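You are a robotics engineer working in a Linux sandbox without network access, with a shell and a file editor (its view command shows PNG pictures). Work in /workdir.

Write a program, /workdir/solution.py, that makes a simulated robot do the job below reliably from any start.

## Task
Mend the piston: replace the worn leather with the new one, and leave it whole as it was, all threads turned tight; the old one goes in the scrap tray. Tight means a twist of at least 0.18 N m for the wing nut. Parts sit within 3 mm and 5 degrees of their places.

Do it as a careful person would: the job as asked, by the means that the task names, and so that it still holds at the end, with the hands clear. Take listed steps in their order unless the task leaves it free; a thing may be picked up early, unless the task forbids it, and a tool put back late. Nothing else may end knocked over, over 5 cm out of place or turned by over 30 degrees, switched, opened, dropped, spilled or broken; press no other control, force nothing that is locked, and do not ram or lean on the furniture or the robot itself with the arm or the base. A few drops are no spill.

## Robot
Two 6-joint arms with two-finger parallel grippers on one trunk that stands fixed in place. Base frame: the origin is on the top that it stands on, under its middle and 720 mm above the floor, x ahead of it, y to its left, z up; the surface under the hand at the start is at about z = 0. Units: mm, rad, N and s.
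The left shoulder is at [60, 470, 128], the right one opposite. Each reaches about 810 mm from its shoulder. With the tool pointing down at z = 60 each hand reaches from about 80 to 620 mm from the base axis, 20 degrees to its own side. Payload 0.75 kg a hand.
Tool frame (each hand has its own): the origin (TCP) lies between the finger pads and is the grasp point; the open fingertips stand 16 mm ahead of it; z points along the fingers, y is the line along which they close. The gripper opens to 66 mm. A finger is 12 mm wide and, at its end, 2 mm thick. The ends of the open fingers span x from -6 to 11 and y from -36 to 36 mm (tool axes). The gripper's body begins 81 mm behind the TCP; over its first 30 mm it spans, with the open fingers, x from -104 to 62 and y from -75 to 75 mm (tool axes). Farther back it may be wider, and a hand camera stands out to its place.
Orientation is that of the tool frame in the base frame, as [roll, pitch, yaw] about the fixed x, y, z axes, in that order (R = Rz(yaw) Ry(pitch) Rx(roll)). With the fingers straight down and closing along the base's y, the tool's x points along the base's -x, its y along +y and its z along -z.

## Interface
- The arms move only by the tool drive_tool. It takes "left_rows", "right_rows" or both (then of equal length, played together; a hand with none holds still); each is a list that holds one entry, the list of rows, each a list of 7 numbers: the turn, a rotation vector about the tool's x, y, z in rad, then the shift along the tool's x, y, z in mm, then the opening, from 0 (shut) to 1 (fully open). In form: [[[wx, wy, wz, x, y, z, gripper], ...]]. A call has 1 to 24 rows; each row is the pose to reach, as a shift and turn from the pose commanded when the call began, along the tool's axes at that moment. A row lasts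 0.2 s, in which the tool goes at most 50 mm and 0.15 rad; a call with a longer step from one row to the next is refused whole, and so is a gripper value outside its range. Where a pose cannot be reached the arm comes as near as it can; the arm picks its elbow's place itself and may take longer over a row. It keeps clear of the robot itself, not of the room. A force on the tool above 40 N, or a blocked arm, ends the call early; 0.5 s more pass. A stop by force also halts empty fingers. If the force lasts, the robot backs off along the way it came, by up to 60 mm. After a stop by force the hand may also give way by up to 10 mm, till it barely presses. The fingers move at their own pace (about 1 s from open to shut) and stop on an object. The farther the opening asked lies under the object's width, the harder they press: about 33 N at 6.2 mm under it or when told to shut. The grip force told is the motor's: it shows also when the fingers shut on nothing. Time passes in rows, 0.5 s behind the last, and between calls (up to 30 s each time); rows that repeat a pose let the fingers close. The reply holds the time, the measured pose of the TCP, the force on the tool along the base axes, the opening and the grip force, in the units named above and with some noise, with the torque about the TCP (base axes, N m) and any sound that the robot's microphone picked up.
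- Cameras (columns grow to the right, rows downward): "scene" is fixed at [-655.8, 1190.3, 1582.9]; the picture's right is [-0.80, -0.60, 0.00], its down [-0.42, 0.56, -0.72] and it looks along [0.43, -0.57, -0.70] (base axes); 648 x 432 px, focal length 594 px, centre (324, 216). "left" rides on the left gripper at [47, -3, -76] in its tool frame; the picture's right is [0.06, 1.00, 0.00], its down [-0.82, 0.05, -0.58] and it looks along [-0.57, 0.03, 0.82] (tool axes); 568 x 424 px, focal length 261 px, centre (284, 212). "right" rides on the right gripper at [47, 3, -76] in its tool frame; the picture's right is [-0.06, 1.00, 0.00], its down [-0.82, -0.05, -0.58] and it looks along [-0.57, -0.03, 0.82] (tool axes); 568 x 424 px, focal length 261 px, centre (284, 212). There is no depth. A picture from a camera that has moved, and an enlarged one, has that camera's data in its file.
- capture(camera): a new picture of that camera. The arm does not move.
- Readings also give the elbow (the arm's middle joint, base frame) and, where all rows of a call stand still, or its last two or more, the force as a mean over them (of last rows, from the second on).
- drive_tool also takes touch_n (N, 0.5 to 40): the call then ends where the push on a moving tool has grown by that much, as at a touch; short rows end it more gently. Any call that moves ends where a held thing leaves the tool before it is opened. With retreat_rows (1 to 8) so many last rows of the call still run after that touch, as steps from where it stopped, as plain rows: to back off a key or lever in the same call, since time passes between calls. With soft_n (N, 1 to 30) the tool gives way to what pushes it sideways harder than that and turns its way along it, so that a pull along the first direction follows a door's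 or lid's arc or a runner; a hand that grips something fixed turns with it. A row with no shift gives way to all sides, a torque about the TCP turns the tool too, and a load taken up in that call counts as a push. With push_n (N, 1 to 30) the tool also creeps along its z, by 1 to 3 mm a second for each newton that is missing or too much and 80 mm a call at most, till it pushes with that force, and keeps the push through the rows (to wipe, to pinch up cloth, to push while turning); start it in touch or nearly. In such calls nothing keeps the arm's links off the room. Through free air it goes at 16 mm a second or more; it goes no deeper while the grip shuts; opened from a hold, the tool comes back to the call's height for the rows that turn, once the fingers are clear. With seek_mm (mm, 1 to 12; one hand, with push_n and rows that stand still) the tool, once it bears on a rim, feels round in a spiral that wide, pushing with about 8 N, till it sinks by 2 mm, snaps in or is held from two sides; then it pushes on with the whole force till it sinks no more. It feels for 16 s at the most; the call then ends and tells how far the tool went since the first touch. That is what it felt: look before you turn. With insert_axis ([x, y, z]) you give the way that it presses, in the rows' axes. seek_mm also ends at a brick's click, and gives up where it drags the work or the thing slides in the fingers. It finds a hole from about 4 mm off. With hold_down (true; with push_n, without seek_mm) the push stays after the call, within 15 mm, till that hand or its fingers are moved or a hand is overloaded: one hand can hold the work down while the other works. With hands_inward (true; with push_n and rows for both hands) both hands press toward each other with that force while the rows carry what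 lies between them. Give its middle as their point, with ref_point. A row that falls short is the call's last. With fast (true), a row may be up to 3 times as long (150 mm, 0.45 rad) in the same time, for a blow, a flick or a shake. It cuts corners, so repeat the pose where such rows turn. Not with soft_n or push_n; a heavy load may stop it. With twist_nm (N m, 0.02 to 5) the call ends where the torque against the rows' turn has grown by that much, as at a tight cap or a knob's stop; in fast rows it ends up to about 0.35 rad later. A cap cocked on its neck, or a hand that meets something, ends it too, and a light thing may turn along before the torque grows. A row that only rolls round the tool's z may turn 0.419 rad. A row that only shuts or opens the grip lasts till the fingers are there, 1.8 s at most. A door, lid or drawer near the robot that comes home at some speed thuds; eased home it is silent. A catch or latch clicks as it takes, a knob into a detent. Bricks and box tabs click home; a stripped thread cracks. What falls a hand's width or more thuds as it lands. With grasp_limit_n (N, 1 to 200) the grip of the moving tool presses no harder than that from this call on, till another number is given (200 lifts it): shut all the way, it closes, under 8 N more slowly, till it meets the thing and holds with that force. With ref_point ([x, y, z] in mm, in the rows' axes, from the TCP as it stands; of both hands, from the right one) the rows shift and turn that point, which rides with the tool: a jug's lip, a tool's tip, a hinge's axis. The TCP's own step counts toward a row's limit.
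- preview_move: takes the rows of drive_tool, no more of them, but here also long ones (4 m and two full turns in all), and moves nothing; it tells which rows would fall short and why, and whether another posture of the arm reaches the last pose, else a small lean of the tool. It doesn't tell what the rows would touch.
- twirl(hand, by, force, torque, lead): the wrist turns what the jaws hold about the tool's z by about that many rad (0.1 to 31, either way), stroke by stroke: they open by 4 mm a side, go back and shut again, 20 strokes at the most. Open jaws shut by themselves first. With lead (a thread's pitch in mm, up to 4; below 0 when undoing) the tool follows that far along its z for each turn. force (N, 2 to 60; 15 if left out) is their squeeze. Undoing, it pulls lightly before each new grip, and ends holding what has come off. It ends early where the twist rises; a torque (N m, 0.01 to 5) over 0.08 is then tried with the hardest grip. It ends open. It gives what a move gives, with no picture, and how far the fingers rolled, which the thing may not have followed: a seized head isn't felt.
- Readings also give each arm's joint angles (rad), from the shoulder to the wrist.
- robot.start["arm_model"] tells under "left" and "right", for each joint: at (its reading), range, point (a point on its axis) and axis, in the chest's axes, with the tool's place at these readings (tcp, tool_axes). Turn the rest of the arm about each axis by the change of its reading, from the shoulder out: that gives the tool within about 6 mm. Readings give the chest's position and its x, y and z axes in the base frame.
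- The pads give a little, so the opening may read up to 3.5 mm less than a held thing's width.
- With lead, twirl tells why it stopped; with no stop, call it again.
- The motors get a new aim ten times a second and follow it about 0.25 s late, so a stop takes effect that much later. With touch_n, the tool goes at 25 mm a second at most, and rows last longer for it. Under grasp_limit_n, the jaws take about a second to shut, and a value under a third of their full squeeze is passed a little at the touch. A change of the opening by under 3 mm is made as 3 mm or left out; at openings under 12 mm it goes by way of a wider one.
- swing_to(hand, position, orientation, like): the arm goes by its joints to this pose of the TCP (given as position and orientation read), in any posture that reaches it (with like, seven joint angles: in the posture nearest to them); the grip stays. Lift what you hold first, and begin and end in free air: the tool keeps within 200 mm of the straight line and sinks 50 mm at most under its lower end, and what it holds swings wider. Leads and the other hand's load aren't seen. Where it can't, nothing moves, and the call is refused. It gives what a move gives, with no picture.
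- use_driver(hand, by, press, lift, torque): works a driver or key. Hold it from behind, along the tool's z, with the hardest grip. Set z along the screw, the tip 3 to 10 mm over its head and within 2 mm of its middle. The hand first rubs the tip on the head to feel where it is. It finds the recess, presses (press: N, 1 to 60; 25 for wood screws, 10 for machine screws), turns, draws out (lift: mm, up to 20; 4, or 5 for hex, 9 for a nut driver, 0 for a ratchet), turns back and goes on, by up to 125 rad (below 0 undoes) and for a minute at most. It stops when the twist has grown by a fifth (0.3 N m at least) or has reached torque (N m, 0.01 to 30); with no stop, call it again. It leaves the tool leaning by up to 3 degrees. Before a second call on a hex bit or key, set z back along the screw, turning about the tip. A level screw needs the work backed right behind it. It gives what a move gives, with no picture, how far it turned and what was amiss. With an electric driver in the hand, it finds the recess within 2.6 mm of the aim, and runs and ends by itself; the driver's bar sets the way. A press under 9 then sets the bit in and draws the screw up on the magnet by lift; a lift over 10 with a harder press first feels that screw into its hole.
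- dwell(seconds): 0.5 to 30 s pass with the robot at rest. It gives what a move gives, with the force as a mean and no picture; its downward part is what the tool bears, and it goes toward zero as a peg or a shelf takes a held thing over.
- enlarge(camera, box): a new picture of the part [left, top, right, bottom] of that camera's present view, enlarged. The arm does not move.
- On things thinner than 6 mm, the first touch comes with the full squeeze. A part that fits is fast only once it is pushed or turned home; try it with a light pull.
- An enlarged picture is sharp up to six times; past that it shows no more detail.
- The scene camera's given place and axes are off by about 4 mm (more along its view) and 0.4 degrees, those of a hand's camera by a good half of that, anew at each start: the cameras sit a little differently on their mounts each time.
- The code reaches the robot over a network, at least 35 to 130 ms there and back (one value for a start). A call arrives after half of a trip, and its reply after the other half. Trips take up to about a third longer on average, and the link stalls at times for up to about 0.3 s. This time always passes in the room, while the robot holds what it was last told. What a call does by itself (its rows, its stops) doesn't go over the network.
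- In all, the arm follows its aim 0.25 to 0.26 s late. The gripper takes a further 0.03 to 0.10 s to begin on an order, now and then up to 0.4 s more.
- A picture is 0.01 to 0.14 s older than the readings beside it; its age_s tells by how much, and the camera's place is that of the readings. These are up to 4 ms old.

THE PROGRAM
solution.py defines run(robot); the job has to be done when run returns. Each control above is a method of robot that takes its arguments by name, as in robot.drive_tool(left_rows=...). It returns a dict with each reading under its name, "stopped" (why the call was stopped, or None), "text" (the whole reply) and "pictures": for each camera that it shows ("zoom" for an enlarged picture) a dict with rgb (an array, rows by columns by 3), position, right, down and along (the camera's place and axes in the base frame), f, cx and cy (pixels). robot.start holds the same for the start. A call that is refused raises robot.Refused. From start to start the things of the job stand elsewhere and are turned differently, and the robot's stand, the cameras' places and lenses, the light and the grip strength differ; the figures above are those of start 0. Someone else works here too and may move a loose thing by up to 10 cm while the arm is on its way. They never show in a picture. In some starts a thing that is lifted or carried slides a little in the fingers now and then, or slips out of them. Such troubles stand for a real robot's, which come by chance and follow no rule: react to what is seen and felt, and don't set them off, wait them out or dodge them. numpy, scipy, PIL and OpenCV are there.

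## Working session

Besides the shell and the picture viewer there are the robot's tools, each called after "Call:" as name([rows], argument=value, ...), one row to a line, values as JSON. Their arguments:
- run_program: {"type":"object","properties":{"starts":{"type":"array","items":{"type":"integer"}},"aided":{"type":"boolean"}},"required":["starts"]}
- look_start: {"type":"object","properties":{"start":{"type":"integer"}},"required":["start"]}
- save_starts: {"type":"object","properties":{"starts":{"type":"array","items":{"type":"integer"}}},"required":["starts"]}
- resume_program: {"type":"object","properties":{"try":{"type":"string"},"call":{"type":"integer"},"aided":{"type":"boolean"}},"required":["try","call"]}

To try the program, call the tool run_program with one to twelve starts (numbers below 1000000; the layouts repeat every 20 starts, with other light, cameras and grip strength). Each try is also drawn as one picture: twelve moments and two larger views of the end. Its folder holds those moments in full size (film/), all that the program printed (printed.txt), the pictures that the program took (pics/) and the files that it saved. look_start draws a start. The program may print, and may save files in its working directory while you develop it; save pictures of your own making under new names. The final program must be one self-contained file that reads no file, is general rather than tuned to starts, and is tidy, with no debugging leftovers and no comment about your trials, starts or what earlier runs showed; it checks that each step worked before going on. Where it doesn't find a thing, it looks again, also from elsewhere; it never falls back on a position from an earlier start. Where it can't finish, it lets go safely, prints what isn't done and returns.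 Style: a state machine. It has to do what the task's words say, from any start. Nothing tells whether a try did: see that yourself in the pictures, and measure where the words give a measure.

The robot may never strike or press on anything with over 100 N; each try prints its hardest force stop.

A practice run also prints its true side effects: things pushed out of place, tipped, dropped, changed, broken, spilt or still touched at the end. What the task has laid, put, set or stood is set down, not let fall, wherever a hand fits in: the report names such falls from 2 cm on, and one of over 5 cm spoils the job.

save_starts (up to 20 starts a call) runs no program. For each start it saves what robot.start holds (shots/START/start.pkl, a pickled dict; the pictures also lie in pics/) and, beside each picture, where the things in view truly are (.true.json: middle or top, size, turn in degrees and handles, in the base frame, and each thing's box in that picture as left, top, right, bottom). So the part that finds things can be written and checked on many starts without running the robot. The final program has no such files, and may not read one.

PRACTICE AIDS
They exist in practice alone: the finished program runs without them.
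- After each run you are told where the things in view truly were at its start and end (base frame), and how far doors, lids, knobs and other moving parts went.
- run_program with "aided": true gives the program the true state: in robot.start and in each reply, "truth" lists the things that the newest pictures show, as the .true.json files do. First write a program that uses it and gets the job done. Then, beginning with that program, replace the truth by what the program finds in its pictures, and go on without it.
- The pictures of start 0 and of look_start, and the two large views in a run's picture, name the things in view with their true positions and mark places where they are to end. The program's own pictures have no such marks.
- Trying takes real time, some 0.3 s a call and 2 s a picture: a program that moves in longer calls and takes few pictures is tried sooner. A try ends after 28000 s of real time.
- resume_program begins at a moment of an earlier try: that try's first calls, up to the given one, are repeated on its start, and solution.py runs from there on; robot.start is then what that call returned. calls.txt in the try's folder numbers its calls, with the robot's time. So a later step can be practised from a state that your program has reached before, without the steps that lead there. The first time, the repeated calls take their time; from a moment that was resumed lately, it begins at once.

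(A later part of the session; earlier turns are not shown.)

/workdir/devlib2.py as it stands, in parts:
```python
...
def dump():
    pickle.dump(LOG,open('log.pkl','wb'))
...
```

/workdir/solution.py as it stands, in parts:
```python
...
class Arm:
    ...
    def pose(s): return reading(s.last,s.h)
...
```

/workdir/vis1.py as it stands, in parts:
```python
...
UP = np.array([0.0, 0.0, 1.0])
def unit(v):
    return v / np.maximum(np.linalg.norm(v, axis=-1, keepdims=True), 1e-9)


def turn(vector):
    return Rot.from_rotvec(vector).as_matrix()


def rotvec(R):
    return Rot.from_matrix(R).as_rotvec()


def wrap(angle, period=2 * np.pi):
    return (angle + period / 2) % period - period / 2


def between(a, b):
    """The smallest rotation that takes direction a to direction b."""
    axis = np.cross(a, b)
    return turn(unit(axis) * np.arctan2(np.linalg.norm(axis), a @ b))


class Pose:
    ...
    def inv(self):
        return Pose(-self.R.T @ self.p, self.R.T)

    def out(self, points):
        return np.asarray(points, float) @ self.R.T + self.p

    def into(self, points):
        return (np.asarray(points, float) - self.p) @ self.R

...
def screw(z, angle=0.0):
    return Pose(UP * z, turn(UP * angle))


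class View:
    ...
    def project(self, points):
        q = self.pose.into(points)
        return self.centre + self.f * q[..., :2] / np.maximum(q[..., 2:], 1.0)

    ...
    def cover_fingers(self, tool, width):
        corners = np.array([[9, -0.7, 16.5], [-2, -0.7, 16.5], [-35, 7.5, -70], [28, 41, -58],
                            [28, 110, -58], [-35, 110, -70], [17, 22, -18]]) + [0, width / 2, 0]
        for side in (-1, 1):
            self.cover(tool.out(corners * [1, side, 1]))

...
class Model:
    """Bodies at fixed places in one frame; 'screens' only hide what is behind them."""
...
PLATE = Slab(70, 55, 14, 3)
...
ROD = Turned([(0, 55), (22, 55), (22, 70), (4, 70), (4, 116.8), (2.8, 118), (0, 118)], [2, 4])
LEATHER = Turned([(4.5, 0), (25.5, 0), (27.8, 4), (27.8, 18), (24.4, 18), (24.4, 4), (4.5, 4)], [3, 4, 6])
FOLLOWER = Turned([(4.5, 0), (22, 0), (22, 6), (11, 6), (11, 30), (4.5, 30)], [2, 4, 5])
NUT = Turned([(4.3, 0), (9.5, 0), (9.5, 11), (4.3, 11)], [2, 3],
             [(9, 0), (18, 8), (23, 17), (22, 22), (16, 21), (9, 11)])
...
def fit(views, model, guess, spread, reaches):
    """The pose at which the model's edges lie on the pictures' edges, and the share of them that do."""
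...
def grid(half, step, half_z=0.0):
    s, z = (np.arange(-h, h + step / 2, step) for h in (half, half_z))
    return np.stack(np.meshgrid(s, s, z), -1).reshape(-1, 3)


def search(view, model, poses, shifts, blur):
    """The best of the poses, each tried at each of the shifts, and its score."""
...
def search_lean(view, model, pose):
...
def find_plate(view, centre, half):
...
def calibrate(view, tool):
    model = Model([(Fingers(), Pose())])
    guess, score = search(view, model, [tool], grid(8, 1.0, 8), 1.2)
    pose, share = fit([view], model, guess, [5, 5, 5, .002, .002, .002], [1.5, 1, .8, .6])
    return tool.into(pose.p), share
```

```bash
cd /workdir && cut -c1-230 runs/007_start1/printed.txt | head -90
```

```text
right mount [-0.56 -0.04  0.31] 0.9962847
left mount [-0.24 -3.19  1.77] 0.9816499
 t 2.8 p [201.3 298.8 275.2] dp [ 1.3 -1.2 -0.8] F [ 2.1 -2.6  0.9] M [-0.07, -0.02, -0.02] q7 0.878 w 66.0 0.1  
 t 5.0 p [200.2 -12.2 220.3] dp [ 0.2 -2.2  0.3] F [-2.9 -7.7 -3.2] M [0.06, -0.06, 0.03] q7 1.274 w 66.0 0.0  
 t 6.1 p [201.   -8.9 171.1] dp [1.  1.1 1.1] F [1.2 3.5 2.7] M [-0.08, 0.03, -0.02] q7 1.274 w 66.0 0.0  
stand 1.0900034 0.6593994211142042 [222.01 -14.67 119.96] [ 0.03 -0.    1.  ] 0.8669782 clam [225.0, -10.0, 59.0] y-100.0 t0 new  [275.0, -207.0, 17.0] y-74.0 t0 bras [225.0, -10.0, 89.0] y-100.0 t0 wing [225.0, -10.0, 115.0] y-10
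range
  set t 9.8 p [221.5 -15.4 156.9] dp [-0.37  0.48  6.05] F [-0.2  3.   2.8] M [-0.11, -0.01, -0.05] q7 -0.127 w 66.0 0.0  
  set t 10.8 p [223.  -14.4 150.6] dp [-0.25  0.86  4.7 ] F [-1.4 -1.8  0.1] M [0.02, -0.06, 0.02] q7 -0.145 w 66.0 0.1  
   err [ 0.13  0.38 -1.35] [-0.1   0.29  0.03]
stand 0.98204374 0.7598353409794618 [222.94 -15.21 120.83] [ 0.03 -0.02  1.  ] 0.88136727 clam [225.0, -10.0, 59.0] y-100.0 t0 new  [275.0, -207.0, 17.0] y-74.0 t0 bras [225.0, -10.0, 89.0] y-100.0 t0 wing [225.0, -10.0, 115.0] y-
roll t 13.5 p [223.8 -14.6 149.3] dp [0.55 0.66 3.4 ] F [-0.6 -2.1 -0.8] M [0.13, 0.01, -0.07] q7 -3.056 w 66.0 0.0  
still t 14.5 p [223.7 -14.6 149.1] dp [0.45 0.66 3.2 ] F [-0.52 -1.48  0.1 ] M [0.08, -0.01, -0.01] q7 -3.056 w 66.0 0.1  
stand 0.7295376 0.7978199947277346 [225.63 -14.1  120.51] [0.04 0.   1.  ] 0.8777947 clam [225.0, -10.0, 59.0] y-100.0 t0 new  [275.0, -207.0, 17.0] y-74.0 t0 bras [225.0, -10.0, 89.0] y-100.0 t0 wing [225.0, -10.0, 115.0] y-100.0
roll t 17.2 p [222.7 -15.  148.1] dp [-0.55  0.26  2.2 ] F [-0.9 -1.4  0.6] M [-0.03, 0.03, -0.01] q7 0.068 w 66.0 0.1  
  set t 18.4 p [223.8 -14.1 129.3] dp [-1.29  0.86  3.83] F [1.2 3.3 2. ] M [-0.12, 0.09, -0.04] q7 -0.134 w 66.0 0.1  
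  set t 19.4 p [224.6 -14.9 127.5] dp [-1.23  0.67  3.66] F [-0.3  2.3  2.5] M [-0.11, 0.04, 0.0] q7 -0.159 w 66.0 0.1  
   err [ 0.06 -0.2  -0.17] [ 0.12 -0.16  0.32]
narrow t 20.6 p [224.8 -15.2 127.1] dp [-1.03  0.37  3.26] F [0.67 2.44 2.3 ] M [-0.11, 0.01, 0.03] q7 -0.161 w 27.1 0.0  
roll t 21.7 p [224.5 -15.3 126.3] dp [-1.33  0.27  2.46] F [0.2 3.3 1.8] M [-0.09, 0.08, -0.05] q7 -0.305 w 27.1 0.1  
roll t 22.6 p [224.7 -15.9 126.3] dp [-1.13 -0.33  2.46] F [-0.6 -3.4 -0.2] M [0.12, -0.01, -0.01] q7 -0.452 w 27.1 0.1  
roll t 23.6 p [225.1 -16.5 126.1] dp [-0.73 -0.93  2.26] F [-1.7 -3.8 -1.4] M [0.04, -0.01, -0.01] q7 -0.602 w 27.1 0.1  
roll t 24.6 p [225.1 -16.4 126. ] dp [-0.73 -0.83  2.16] F [-1.  -0.7  0.6] M [-0.1, 0.03, -0.01] q7 -0.756 w 27.1 0.0  
roll t 25.6 p [225.1 -16.4 126. ] dp [-0.73 -0.83  2.16] F [-0.6 -2.3  0.8] M [-0.02, 0.06, -0.01] q7 -0.902 w 27.1 0.0  
roll t 26.6 p [223.3 -15.7 125.7] dp [-2.53 -0.13  1.86] F [-2.7 -2.5  1.4] M [-0.01, -0.06, -0.06] q7 -1.051 w 27.3 1.2  
roll t 27.6 p [223.5 -15.8 125.6] dp [-2.33 -0.23  1.76] F [-3.2 -5.2 -0.3] M [0.1, -0.1, -0.06] q7 -1.203 w 27.3 0.8  
roll t 28.6 p [224.  -15.5 125. ] dp [-1.83  0.07  1.16] F [-1.7 -1.8  0. ] M [0.16, 0.02, -0.06] q7 -1.351 w 27.3 0.9  
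roll t 30.2 p [227.  -16.5 125. ] dp [ 1.17 -0.93  1.16] F [ 1.4 -0.2  0.3] M [-0.02, 0.01, -0.02] q7 -3.051 w 27.1 0.1  
0 clam [225.0, -10.0, 59.0] y-100.0 t0 wing [225.0, -10.0, 115.0] y22.0 t0
open t 31.5 p [226.5 -16.6 124.9] dp [ 0.67 -1.03  1.06] F [-0.93 -2.22 -0.51] M [0.11, -0.03, 0.01] q7 -3.058 w 66.0 0.0  
roll t 34.3 p [225.1 -17.1 125. ] dp [-0.73 -1.53  1.16] F [-0.3 -0.5  0.9] M [-0.09, 0.08, 0.0] q7 1.028 w 66.0 0.1  
  set t 37.1 p [226.1 -16.1 128.9] dp [ 0.84 -2.93  2.39] F [-1.3 -3.9 -0.5] M [0.01, 0.03, -0.02] q7 -0.147 w 66.0 0.0  
  set t 38.1 p [228.8 -15.2 127. ] dp [ 5.1  -3.42  1.72] F [-2.4 -7.9 -2.6] M [0.17, -0.02, -0.06] q7 -0.154 w 66.0 0.0  
  set t 39.1 p [229.5 -11.3 127.8] dp [10.06 -0.02  1.86] F [-1.  -3.9 -0.8] M [-0.11, 0.05, 0.01] q7 -0.147 w 66.0 0.0  
  set t 40.0 p [225.5  -4.7 124.3] dp [11.02  9.99 -1.51] F [1.8 3.9 1.6] M [-0.1, 0.09, -0.03] q7 -0.133 w 66.0 0.0  
   err [ 0.96 10.   -3.37] [ 0.49 -2.24  0.13]
narrow t 41.2 p [229.7  -5.4 122.5] dp [15.22  9.29 -3.31] F [3.23 4.89 1.68] M [-0.03, -0.02, 0.01] q7 -0.129 w 27.7 2.2  
roll t 43.4 p [224.5  -5.4 122. ] dp [10.02  9.29 -3.81] F [ 1.4 -0.6 -0.2] M [0.0, 0.01, -0.06] q7 -3.051 w 27.3 0.2  
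1 clam [226.0, -7.0, 59.0] y-100.0 t0 wing [226.0, -7.0, 116.0] y-143.0 t0
open t 44.8 p [224.4  -5.3 122. ] dp [ 9.92  9.39 -3.81] F [0.31 0.28 0.  ] M [-0.05, 0.05, -0.01] q7 -3.054 w 66.0 0.1  
roll t 47.5 p [224.   -5.2 122.2] dp [ 9.52  9.49 -3.61] F [-1.8 -5.6 -2.5] M [0.15, -0.01, 0.03] q7 1.033 w 66.0 0.0  
  set t 50.4 p [217.2   4.2 118. ] dp [  2.18  28.39 -13.28] F [2.9 7.9 2.1] M [-0.16, 0.04, 0.0] q7 -0.124 w 66.0 0.0  
  set t 51.3 p [208.9  14.8 126.5] dp [-13.46  57.89 -14.45] F [4.7 7.2 0.4] M [-0.13, 0.05, 0.01] q7 -0.134 w 66.0 0.1  
  set t 52.5 p [176.5  33.7 133. ] dp [-61.5  106.3   -9.12] F [ 2.2  7.7 -0.3] M [-0.14, 0.03, 0.03] q7 -0.168 w 66.0 0.0  
  set t 53.9 p [110.2  49.5 133.1] dp [-175.84  170.5    -3.68] F [ 2.5  8.2 -0.3] M [-0.11, 0.0, 0.06] q7 -0.314 w 66.0 0.0  
   err [-114.34   64.2     5.43] [27.5  19.47 -2.06]
narrow t 55.1 p [109.4  49.8 133.7] dp [-176.64  170.8    -3.08] F [ 2.5   7.09 -0.31] M [-0.11, 0.09, 0.04] q7 -0.314 w 27.1 0.0  
roll t 57.3 p [109.   47.7 132.8] dp [-177.04  168.7    -3.98] F [-0.5 -0.2 -3. ] M [0.06, -0.01, -0.08] q7 -3.056 w 27.1 0.0  
open t 58.5 p [109.   47.7 133.2] dp [-177.04  168.7    -3.58] F [ 0.28  0.21 -2.22] M [0.11, -0.04, -0.06] q7 -3.063 w 66.0 0.0  
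roll t 61.4 p [108.1  48.2 134.2] dp [-177.94  169.2    -2.58] F [ 0.2  1.1 -1.3] M [0.04, -0.09, -0.02] q7 1.035 w 66.0 0.0  
  set t 64.8 p [ 66.1 168.4 186.3] dp [-336.38  352.31   56.05] F [ -3.4 -11.    1.7] M [-0.07, -0.06, -0.11] q7 -0.412 w 66.0 0.1  
  set t 66.0 p [ 56.8 210.4 184.2] dp [-504.12  577.41  112.58] F [ -3.1 -12.6   1.8] M [0.06, -0.05, 0.09] q7 -0.574 w 66.0 0.1  
  set t 66.8 p [ 56.  211.3 183.8] dp [-672.66  803.42  168.71] F [1.1 4.4 0.6] M [-0.07, -0.07, -0.03] q7 -0.614 w 66.0 0.1  
  set t 68.0 p [ 78.8 190.9 177.8] dp [-818.4  1009.02  218.84] F [1.9 7.4 0.6] M [-0.11, -0.08, -0.09] q7 -0.853 w 66.0 0.1  
   err [-145.74  205.6    50.13] [ 70.22 106.01  -7.87]
narrow t 69.5 p [ 78.  190.5 177.3] dp [-819.2  1008.62  218.34] F [-1.06 -1.89  1.12] M [-0.08, -0.01, -0.12] q7 -0.853 w 27.1 0.0  ['the right forearm leant on something, up to 5 N']
roll t 71.6 p [ 78.2 190.2 177.3] dp [-819.   1008.32  218.34] F [-2.  -3.2  1.6] M [0.0, 0.03, 0.01] q7 -3.054 w 27.1 0.1  ['the right forearm leant on something, up to 4 N']
open t 72.8 p [ 78.2 190.2 177.3] dp [-819.   1008.32  218.34] F [-1.79 -5.63  1.33] M [0.1, -0.02, 0.1] q7 -3.054 w 66.0 0.0  
roll t 75.5 p [ 79.1 190.1 178.1] dp [-818.1  1008.22  219.14] F [-2.4 -8.2  1.6] M [0.03, -0.07, 0.08] q7 1.028 w 66.0 0.1  ['the right forearm leant on something, up to 4 N']
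  set t 77.5 p [ 62.  227.  170.4] dp [-980.64 1249.93  261.88] F [-0.4 -3.7  1. ] M [-0.13, 0.04, -0.05] q7 0.634 w 66.0 0.0 stopped in row 7 (right hand): the arm was blocked (forearm on something outside); the commanded pose is
  set t 78.5 p [ 60.3 225.8 169.6] dp [-1063.61  1369.58   282.44] F [-1.5 -9.1  4.7] M [-0.15, 0.03, -0.07] q7 0.702 w 66.0 0.0  ['the right forearm leant on something, up to 7 N', 'stops so far: 1']
  set t 79.3 p [ 58.9 225.9 170. ] dp [-1146.28  1490.53   304.21] F [ -1.7 -10.6   5.5] M [-0.02, 0.02, -0.04] q7 0.71 w 66.0 0.0  ['stops so far: 1']
  set t 80.1 p [ 62.7 226.3 170.4] dp [-1225.3   1611.23   325.77] F [0.7 3.4 0. ] M [0.06, -0.03, 0.04] q7 0.705 w 66.0 0.0  ['the right forearm leant on something, up to 4 N', 'stops so far: 1']
  set t 80.9 p [ 65.2 226.8 171.5] dp [-1305.62  1732.03   348.04] F [ 1.8  6.4 -0.9] M [0.14, 0.01, 0.03] q7 0.682 w 66.0 0.0  ['the right forearm leant on something, up to 8 N', 'stops so far: 1']
  set t 81.7 p [ 77.2 226.3 172.9] dp [-1373.29  1852.29   371.36] F [ 2.7 11.5 -1. ] M [-0.05, 0.01, 0.01] q7 0.641 w 66.0 0.0  ['the right forearm leant on something, up to 14 N', 'stops so far: 1']
  set t 82.5 p [ 73.5 226.1 173.1] dp [-1456.66  1972.84   393.47] F [2.6 5.5 2. ] M [-0.11, 0.0, 0.01] q7 0.621 w 66.0 0.2  ['the right forearm leant on something, up to 14 N', 'stops so far: 1']
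   err [-151.04  240.8    45.43] [  32.21 -164.3    63.63]
narrow t 83.9 p [ 73.6 225.8 173.1] dp [-1456.56  1972.54   393.47] F [ 1.77 10.06  0.01] M [-0.12, 0.03, -0.06] q7 0.621 w 27.1 0.0  ['the right forearm leant on something, up to 13 N', 'stops so far: 1']
roll t 86.6 p [ 72.3 226.3 172.4] dp [-1457.86  1973.04   392.77] F [0.2 0.8 1.2] M [0.15, 0.05, 0.01] q7 -3.054 w 27.1 0.1  ['the right forearm leant on something, up to 12 N', 'stops so far: 1']
open t 88.0 p [ 71.9 226.3 172.4] dp [-1458.26  1973.04   392.77] F [ 1.02 -3.73  2.52] M [0.13, 0.04, 0.03] q7 -3.06 w 66.0 0.0  ['the right forearm leant on something, up to 9 N', 'stops so far: 1']
roll t 91.0 p [ 71.8 226.3 172.3] dp [-1458.36  1973.04   392.67] F [0.7 1.3 1.3] M [0.01, -0.02, 0.05] q7 1.035 w 66.0 0.2  ['the right forearm leant on something, up to 11 N', 'stops so far: 1']
  set t 91.7 p [ 69.2 226.3 172.3] dp [-1537.33  2093.54   414.99] F [ 1.1 -0.4  2.4] M [0.03, 0.04, -0.05] q7 1.047 w 66.0 0.0  ['the right forearm leant on something, up to 13 N', 'stops so far: 1']
  set t 92.5 p [ 65.7 226.2 172.2] dp [-1617.2   2213.94   437.2 ] F [0.5 0.2 1.2] M [0.01, 0.07, -0.04] q7 1.056 w 66.0 0.1  ['the right forearm leant on something, up to 13 N', 'stops so far: 1']
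  set t 93.3 p [ 62.  226.1 172.2] dp [-1700.32  2334.29   459.47] F [-0.1  0.8  2.8] M [-0.05, 0.05, -0.08] q7 1.066 w 66.0 0.0  ['the right forearm leant on something, up to 13 N', 'stops so far: 1']
  set t 94.1 p [ 58.1 225.8 171.9] dp [-1783.64  2454.45   481.44] F [-1.4 -4.8  4.2] M [-0.14, 0.02, -0.09] q7 1.068 w 66.0 0.1  ['the right forearm leant on something, up to 14 N', 'stops so far: 1']
  set t 94.9 p [ 55.1 225.6 171.8] dp [-1869.86  2574.5    503.45] F [-0.6 -1.8  3.1] M [-0.03, 0.08, -0.05] q7 1.079 w 66.0 0.1  ['the right forearm leant on something, up to 14 N', 'stops so far: 1']
  set t 95.7 p [ 52.7 225.5 171.7] dp [-1955.48  2694.65   525.47] F [-1.4  0.   2.1] M [-0.07, 0.06, -0.03] q7 1.084 w 66.0 0.0  ['the right forearm leant on something, up to 13 N', 'stops so far: 1']
  set t 96.5 p [ 49.2 224.7 171.8] dp [-2044.9   2813.95   547.58] F [-2.1 -1.7  2.5] M [-0.12, 0.06, -0.06] q7 1.089 w 66.0 0.0  ['the right forearm leant on something, up to 14 N', 'stops so far: 1']
  set t 97.3 p [ 47.2 224.5 171.6] dp [-2132.82  2933.86   569.4 ] F [-1.4  3.9  1.6] M [-0.14, 0.09, -0.09] q7 1.093 w 66.0 0.0  ['the right forearm leant on something, up to 14 N', 'stops so far: 1']
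   err [-177.34  239.2    43.93] [  70.01 -148.17   62.87]
narrow t 98.5 p [ 46.  224.1 171.5] dp [-2134.02  2933.46   569.3 ] F [-1.55  3.35  1.69] M [-0.07, 0.04, -0.04] q7 1.094 w 27.1 0.2  ['the right forearm leant on something, up to 14 N', 'stops so far: 1']
roll t 101.3 p [ 46.5 224.1 171.7] dp [-2133.52  2933.46   569.5 ] F [-1.5 -1.6  2.1] M [0.0, 0.04, 0.01] q7 -2.991 w 27.1 0.0  ['the right forearm leant on something, up to 13 N', 'stops so far: 1']
5 clam [226.0, -7.0, 59.0] y-100.0 t0 wing [226.0, -7.0, 116.0] y-65.0 t0
open t 102.9 p [ 46.8 224.1 171.7] dp [-2133.22  2933.46   569.5 ] F [-1.55 -0.61  2.03] M [0.02, 0.04, -0.02] q7 -3.004 w 66.0 0.1  ['the right forearm leant on something, up to 11 N', 'stops so far: 1']
roll t 105.7 p [ 47.6 224.2 171.6] dp [-2132.42  2933.56   569.4 ] F [-2.4 -2.6  2.7] M [0.02, 0.05, -0.03] q7 1.082 w 66.0 0.1  ['the right forearm leant on something, up to 11 N', 'stops so far: 1']
  set t 106.5 p [ 47.4 224.2 171.6] dp [-2221.09  3053.01   591.37] F [-0.6  9.1  0.4] M [-0.08, 0.04, -0.06] q7 1.094 w 66.0 0.0  ['the right forearm leant on something, up to 12 N', 'stops so far: 1']
  set t 107.3 p [ 47.4 224.2 171.5] dp [-2309.56  3172.46   613.23] F [-0.7  7.5  1.4] M [-0.02, 0.03, -0.08] q7 1.094 w 66.0 0.0  ['the right forearm leant on something, up to 11 N', 'stops so far: 1']
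  set t 108.1 p [ 44.4 223.6 170.9] dp [-2401.13  3291.31   634.55] F [-1.2  8.8  1.4] M [-0.14, 0.06, -0.11] q7 1.105 w 66.0 0.1  ['the right forearm leant on something, up to 13 N', 'stops so far: 1']
  set t 109.1 p [ 41.7 222.7 170.7] dp [-2492.4   3409.86   656.26] F [-1.3 -1.   2.6] M [-0.1, 0.06, -0.08] q7 1.117 w 66.0 0.1  ['the right forearm leant on something, up to 16 N', 'stops so far: 1']
  set t 109.9 p [ 45.4 222.6 170.5] dp [-2580.12  3528.47   677.58] F [-0.3  1.1 -0.9] M [-0.04, -0.02, 0.0] q7 1.121 w 66.0 0.0  ['the right forearm leant on something, up to 16 N', 'stops so far: 1']
```

View /workdir/runs/007_start1/film.png

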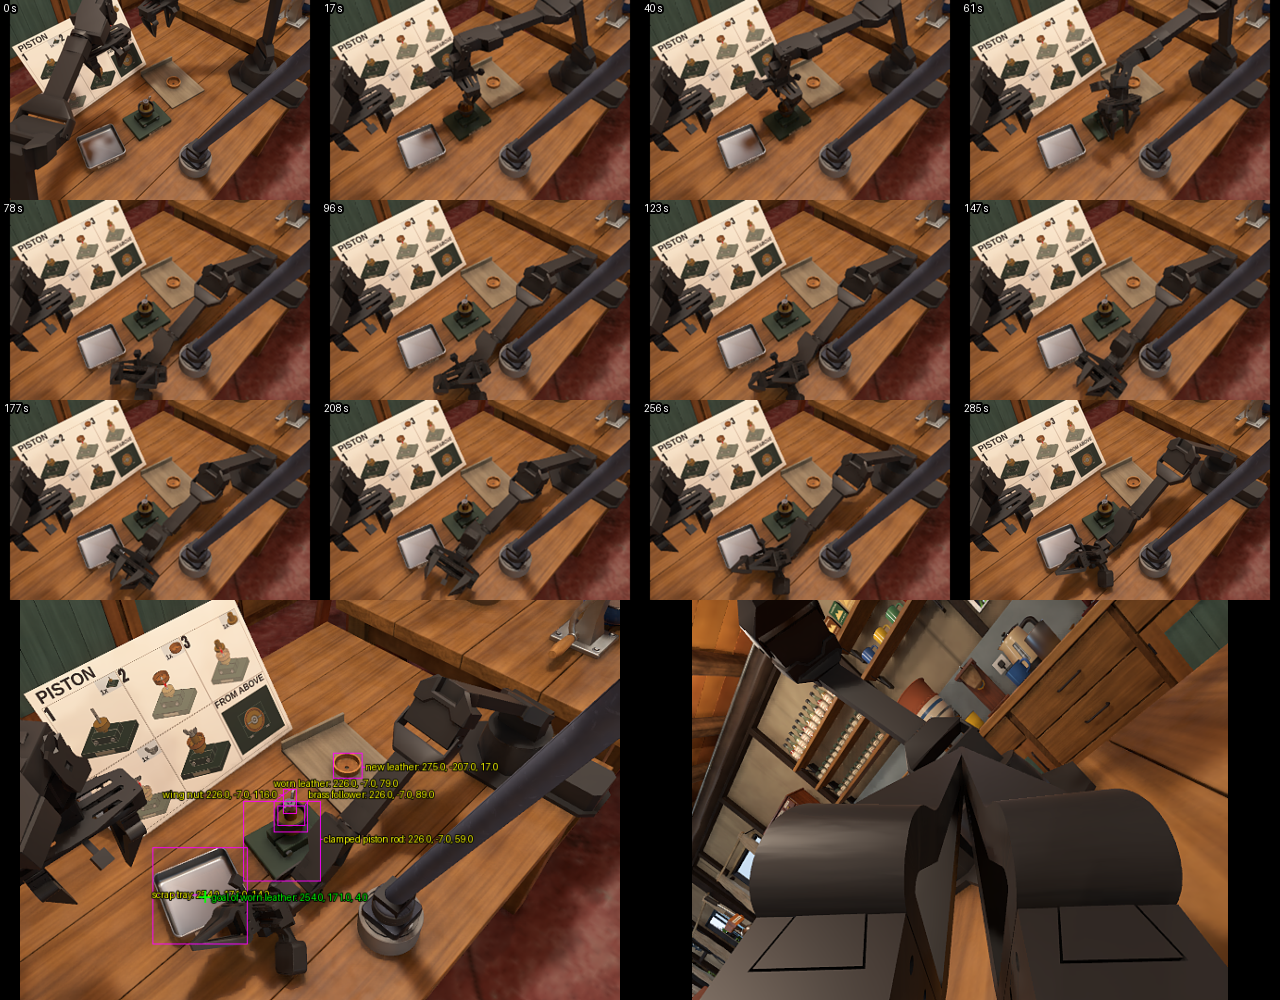

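```bash
cd /workdir && grep -m3 "commanded pose" runs/007_start1/printed.txt | cut -c100-700; python - <<'E'
import pickle
L=pickle.load(open('runs/007_start1/log.pkl','rb'))
for t,r in L:
    if t=='move' and abs(r['clock']-13.5)<.2: print(r['text'], r['stopped'])
E
```

```text
-0.05] q7 0.634 w 66.0 0.0 stopped in row 7 (right hand): the arm was blocked (forearm on something outside); the commanded pose is now the measured one ['the right forearm leant on something, up to 18 N', 'stops so far: 1', 'stopped in row 7 (right hand): the arm was blocked (forearm on something outside); the commanded pose is now the measured one']
01, -0.07] q7 1.065 w 66.0 0.0 stopped in row 3 (right hand): the arm was blocked; the commanded pose is now the measured one ['the right forearm leant on something, up to 18 N', 'stops so far: 2', 'stopped in row 3 (right hand): the arm was blocked; the commanded pose is now the measured one']
0, -0.06] q7 1.051 w 66.0 0.0 stopped in row 2 (right hand): the arm was blocked; the commanded pose is now the measured one ['the right forearm leant on something, up to 21 N', 'stops so far: 3', 'stopped in row 2 (right hand): the arm was blocked; the commanded pose is now the measured one']
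clock: 13.5
left_position: [200.8, 300.2, 274.8]
left_orientation: [-3.138, -0.002, -3.14]
left_wrist_force: [0.5, -1.5, 0.3]
left_moment: [0.0, -0.02, -0.01]
left_gripper_width: 66.0
left_finger_force: 0.0
left_joint angles: [0.874, -0.445, 0.0, 1.848, 0.003, 1.737, 0.876]
left_elbow: [12.1, 528.0, 423.8]
right_position: [223.8, -14.6, 149.3]
right_orientation: [-3.117, 0.012, 1.126]
right_wrist_force: [-0.6, -2.1, -0.8]
right_moment: [0.13, 0.01, -0.07]
right_gripper_width: 66.0
right_finger_force: 0.0
right_joint angles: [1.215, 0.461, 0.0, 1.182, 0.024, 1.51, -3.056]
right_elbow: [125.1, -295.1, 370.0]
right hand out of reach, approached as far as the arm can: row 8 (row 8: joint 6 at its end (1 is at the shoulder); short by 1.0 mm and 0.227 rad)
right joints allow a turn about the tool's z of: [6.109, 0.0]
chest position: [0.1, 0.1, 127.9]
chest axes: [[1.0, 0.0, 0.0], [0.0, 1.0, 0.0], [0.0, 0.0, 1.0]] None
```

```bash
cd /workdir && cat > arm1.py <<'E'


def tool_down(yaw, tilt=0.0):
    """Fingers down, the camera toward -x at yaw 0; a tilt swings the fingertips away from the camera's side."""
    return turn(UP * yaw) @ turn([0, -tilt, 0]) @ np.diag([-1.0, 1.0, -1.0])


class Arm:
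    def __init__(self, robot, hand):
        self.robot, self.hand = robot, hand
        self.take(robot.start)
        self.aim, self.opening = self.pose, 1.0
        chest = Pose(robot.start["chest position"], np.array(robot.start["chest axes"]).T)
        self.shoulder = chest.out(robot.start["arm_model"][hand]["point"][1])
        view = View(robot.start["pictures"][hand])
        self.mount = self.pose.inv() @ view.pose
        self.mount_error, _ = calibrate(view, self.pose)

    def take(self, reply):
        def read(name):
            return reply[f"{self.hand}_{name}"]
        self.pose = Pose(read("position"), Rot.from_euler("xyz", read("orientation")).as_matrix())
        self.force = np.array(reply.get(f"{self.hand}_mean force", read("wrist_force")))
        self.moment, self.width = np.array(read("moment")), read("gripper_width")

    def bearing(self, point):
        return np.arctan2(point[1] - self.shoulder[1], point[0] - self.shoulder[0])

    def twist(self, pose):
        """The wrist's roll at this pose: 0 with the camera on the shoulder's side, positive clockwise."""
        return wrap(self.bearing(pose.p) - np.arctan2(-pose.R[0, 1], pose.R[1, 1]))

    def drive(self, rows, aim, **options):
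        rows = [[*map(float, row), self.opening] for row in rows]
        reply = self.robot.drive_tool(**{self.hand + "_rows": [rows]}, **options)
        self.take(reply)
        whole = not reply["stopped"] and "out of reach" not in reply["text"]
        self.aim = aim if whole else self.pose
        return whole

    def move(self, target, step=30.0, hold=1, **options):
        """Shifts the command by what the reading lacks to the target."""
        start, shift = self.aim, target.p - self.pose.p
        yaw = self.bearing(target.p) - self.bearing(self.pose.p) - self.twist(target) + self.twist(self.pose)
        lean = rotvec(turn(-UP * yaw) @ target.R @ self.pose.R.T)
        count = int(max(np.linalg.norm(shift) / step, np.hypot(yaw, np.linalg.norm(lean)) / 0.13)) + 1
        way = [Pose(start.p + s * shift, turn(UP * s * yaw) @ turn(s * lean) @ start.R)
               for s in np.arange(1, count + 1) / count]
        for first in range(0, count, 20):
            part = way[first:first + 20] + way[-1:] * hold * (first + 20 >= count)
            steps = [self.aim.inv() @ pose for pose in part]
            if not self.drive([np.r_[rotvec(s.R), s.p] for s in steps], part[-1], **options):
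                return False
        return True

    def settle(self, target, slack=0.6, height_slack=1.0, tries=6):
        for _ in range(tries):
            miss = target.p - self.pose.p
            if (np.hypot(*miss[:2]) < slack and abs(miss[2]) < height_slack
                    and np.linalg.norm(rotvec(target.R @ self.pose.R.T)) < 0.015 * max(slack, 0.8)):
                return True
            self.move(target)
        return False

    def roll(self, angle, step=0.4, hold=0, **options):
        count = int(abs(angle) / step) + 1
        shares = np.minimum(np.arange(1, count + hold + 1) / count, 1)
        return self.drive([[0, 0, angle * s, 0, 0, 0] for s in shares], self.aim @ screw(0, angle), **options)

    def jaws(self, width, **options):
        self.opening = min(width / 66, 1.0)
        self.drive([np.zeros(6)], self.aim, **options)

    def frame(self, picture):
        view = View(picture)
        view.tool = view.pose @ self.mount.inv()
        view.pose = view.pose + view.tool.R @ -self.mount_error
        view.cover_fingers(view.tool, self.width)
        return view

    def look(self):
        return self.frame(self.robot.capture(camera=self.hand)["pictures"][self.hand])

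    def zoom(self, view, point, radius):
        half = np.array([4 / 3, 1]) * np.clip(radius * view.f / view.pose.into(point)[2], 36, 200)
        middle = np.clip(view.project(point), half, view.size - half)
        box = [int(x) for x in np.r_[middle - half, middle + half]]
        return self.frame(self.robot.enlarge(camera=self.hand, box=box)["pictures"]["zoom"])
E
cat > dev.py <<'E'


import pickle, sys
np.set_printoptions(precision=2,suppress=True,linewidth=250)
LOG=[]; TRUTH={}
def who():
    f=sys._getframe(2); names=[]
    while f and len(names)<4:
        if f.f_code.co_name not in ('drive','<lambda>'): names.append(f.f_code.co_name)
        if f.f_code.co_name=='run': break
        f=f.f_back
    return '<'.join(names[:3])
class Spy:
    def __init__(s,r): s.r=r; s.start=r.start; s.n=0; LOG.append(('start',r.start))
    def __getattr__(s,k):
        def call(**kw):
            r=getattr(s.r,k)(**kw); s.n+=1; s.last=r
            for t in r.get('truth',[]): TRUTH[t['name']]=t
            return r
        return call
def tr(*names):
    return ' '.join('%s %s y%s t%s'%(t['name'][:4],t['centre'],t['yaw'],t['tilt']) for t in TRUTH.values() if 'centre' in t and any(n in t['name'] for n in names))
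_drive,_frame=Arm.drive,Arm.frame
def drive(s,rows,aim,**o):
    ok=_drive(s,rows,aim,**o); r=s.robot.last; h=s.hand
    LOG.append(('move',dict(r,pictures={},cmd=(s.aim.p,s.aim.R),hand=h)))
    print('  #%d'%s.robot.n,who(),h[0],'t',r['clock'],'p',s.pose.p,'lag',s.pose.p-s.aim.p,'F',s.force.round(1),'M',s.moment,'q7 %.2f'%r[h+'_joint angles'][6],'w',s.width,r[h+'_finger_force'],*[l for l in r['text'].split('\n') if not l.startswith(('left_','right_','chest','clock','right joints allow','left joints allow'))])
    return ok
def frame(s,pic):
    v=_frame(s,pic)
    LOG.append(('pic',dict(pic=pic,n=s.robot.n,who=who(),off=s.mount_error,tool=(v.tool.p,v.tool.R),width=s.width,hand=s.hand,truth=dict(TRUTH))))
    return v
Arm.drive,Arm.frame=drive,frame
_run=run
def run(robot):
    try: _run(Spy(robot))
    finally:
        pickle.dump(LOG,open('log.pkl','wb'))
        for i in range(30): print('.'*70)
E
cat > exp3.py <<'E'

def slide(s,T,step=3,n=40,stall=3):
    slow=0
    for i in range(n):
        P=s.pose; d=T.into(P.p)[2]
        if abs(d)<.6: return True
        k=np.clip(d,-step,step)
        s.move(T@screw(d-k))
        slow=slow+1 if abs(d-T.into(s.pose.p)[2])<.3*abs(k) else 0
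        if slow>=stall: print('STALL'); return False
def stack(n):
    return [(PLATE,Pose()),(ROD,Pose())]+[(LEATHER,screw(70)),(FOLLOWER,screw(74))][:n]
def see_stand(A,c,n,screens=(),tag='stand'):
    v=A.look(); g,sc=find_plate(v,c,40)
    p1,_=fit([v],Model(stack(n)[:1],stack(n)[1:]+list(screens)),g,[20,20,20,.1,.1,.1],[10,6,4,3,2])
    full=Model(stack(n),screens)
    p1,s=search_lean(v,full,p1)
    p2,_=fit([v],full,p1,[20,20,20,.1,.1,.1],[1.5,1.5,1.2])
    z=A.zoom(v,p2.out([0,0,90]),38)
    p3,q=fit([v,z],full,p2,[2,2,2,.01,.01,.01],[1.2,1,.8,.6])
    print('stand %.2f %.2f %.2f'%(sc,s,q),p3.out([0,0,118]),p3.R[:,2]*57.3, tr('rod','wing','foll','leather'))
    return p3
def on(S,z,yaw,x=0,tilt=0):
    return Pose(S.out([0,0,z]),between(UP,S.axis)@tool_down(yaw,tilt))@Pose([-x,0,0])
def see_part(A,body,guess,half,tag,yaws=(0,)):
    v=A.look(); m=Model([(body,Pose())])
    p,s=search(v,m,[guess@screw(0,a) for a in yaws],grid(half,1.0,min(half,6)),1.0)
    p,_=fit([v],m,p,[5,5,5,.03,.03,.2],[2,1.5,1.2])
    z=A.zoom(v,p.out([0,0,12]),34)
    p,q=fit([z],m,p,[3,3,3,.03,.03,.1],[1.2,1,.8,.6])
    L=v.tool.inv()@p
    print(tag,'%.2f %.2f'%(s,q),p.p,p.axis*57.3,'yaw %.0f'%np.degrees(p.yaw),'in tool',L.p,L.axis*57.3,tr('wing','foll','leather'))
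    return p,L
def run(robot):
    T={t['name']:t for t in robot.start['truth']}
    c=np.array(T['clamped piston rod']['centre']); c[2]=0
    R=Arm(robot,'right');L=Arm(robot,'left')
    L.move(Pose([200,300,276],tool_down(0)))
    R.move(Pose(c+[-25,0,220],tool_down(0))); R.move(Pose(c+[-25,0,170],tool_down(0)))
    nut=[(NUT,screw(104))]
    S=see_stand(R,c,2,nut)
    b=R.bearing(c); wing=b-S.yaw
    R.settle(on(S,150,b-1.2),1,2)
    Sa=see_stand(R,c,2,nut)
    R.roll(-np.pi,hold=1)
    Sb=see_stand(R,c,2,nut)
    S=Pose((Sa.p+Sb.p)/2,between(UP,unit(Sa.axis+Sb.axis)))
    END=-2.85
    for i in range(15):
        t=END+1.3+(wing-END-1.3)%np.pi if i else END+2+(wing-END-2)%np.pi
        R.roll(t-R.twist(R.pose))
        R.settle(on(S,125,b-t),1,2)
        R.jaws(27)
        R.roll(END-R.twist(R.pose))
        if i in (0,1,5,10,11,12,13,14): R.look(); print(i,tr('wing','rod'))
        wing=END+np.pi/2-.65
        R.jaws(66)
    R.roll(1.2-R.twist(R.pose))
    R.settle(on(S,150,b-1.2),1,2)
    S=see_stand(R,c,2,[(NUT,screw(111))])
    N,_=see_part(R,NUT,S@screw(111),2,'nut',np.arange(0,np.pi,.1))
    yaw=wrap(N.yaw-.2,np.pi)+.2
    R.settle(on(S,150,yaw),1,2)
    S=see_stand(R,c,2,[(NUT,screw(111))])
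    R.settle(on(S,127,yaw,2.5))
    R.jaws(0)
    N,H=see_part(R,NUT,N,2,'nut held')
    slide(R,on(S,150,yaw,2.5),3,stall=6)
    see_part(R,NUT,R.pose@H,3,'nut lifted')
E
cat vis1.py arm1.py exp3.py dev.py > solution.py && python -c "import solution"
```

```text
(no output)
```

Call:
run_program(starts=[1], aided=true)

```text
start 1: the program ran to its end; ended at 189 s after 140 calls; force stops 0; side effects: plunger nut is still touched; picture: runs/008_start1/film.png
truly, at the start (base frame, mm): clamped piston rod middle [225.0, -10.0, 59.0], turned -100.0 degrees; new leather middle [275.0, -207.0, 17.0], turned -74.0 degrees; brass follower middle [225.0, -10.0, 89.0], turned -100.0 degrees; wing nut middle [225.0, -10.0, 115.0], turned -100.0 degrees; worn leather middle [225.0, -10.0, 79.0], turned -100.0 degrees; plunger scrap top [254.0, 171.0, 4.0], turned -108.0 degrees; spares board middle [289.0, -213.0, 15.0], turned -101.0 degrees; scrap tray middle [254.0, 171.0, 14.0], turned -108.0 degrees; piston leaflet middle [533.0, -6.0, 133.0], turned -88.0 degrees
truly, at the end (base frame, mm): clamped piston rod middle [225.0, -10.0, 59.0], turned -100.0 degrees; new leather middle [275.0, -207.0, 17.0], turned -74.0 degrees; brass follower middle [225.0, -10.0, 89.0], turned -100.0 degrees; wing nut middle [224.0, -11.0, 145.0], turned 10.0 degrees; worn leather middle [225.0, -10.0, 79.0], turned -100.0 degrees; plunger scrap top [254.0, 171.0, 4.0], turned -108.0 degrees; scrap tray middle [254.0, 171.0, 14.0], turned -108.0 degrees; spares board middle [289.0, -213.0, 15.0], turned -101.0 degrees; piston leaflet middle [533.0, -6.0, 133.0], turned -88.0 degrees
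 -14.  154.1] lag [ 2.51  0.36 -4.2 ] F [ 0.   0.4 -1.1] M [ 0.16 -0.04 -0.02] q7 1.11 w 17.8 31.6
nut lifted 0.58 0.95 [223.42 -13.97 135.28] [ 1.86 -0.38 57.27] yaw -173 in tool [ 1.44 -0.14 18.66] [  0.07  -0.02 -57.3 ] new  [275.0, -207.0, 17.0] y-74.0 t0 bras [225.0, -10.0, 89.0] y-100.0 t0 wing [224.0, -11.0, 145.0] y10.0 t0 worn [225.0, -10.0, 79.0] y-100.0 t0
......................................................................
......................................................................
......................................................................
......................................................................
......................................................................
......................................................................
......................................................................
......................................................................
......................................................................
......................................................................
......................................................................
......................................................................
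......................................................................
......................................................................
......................................................................
......................................................................
......................................................................
......................................................................
......................................................................
......................................................................
......................................................................
......................................................................
......................................................................
......................................................................
......................................................................
......................................................................
......................................................................
......................................................................
......................................................................
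......................................................................
```

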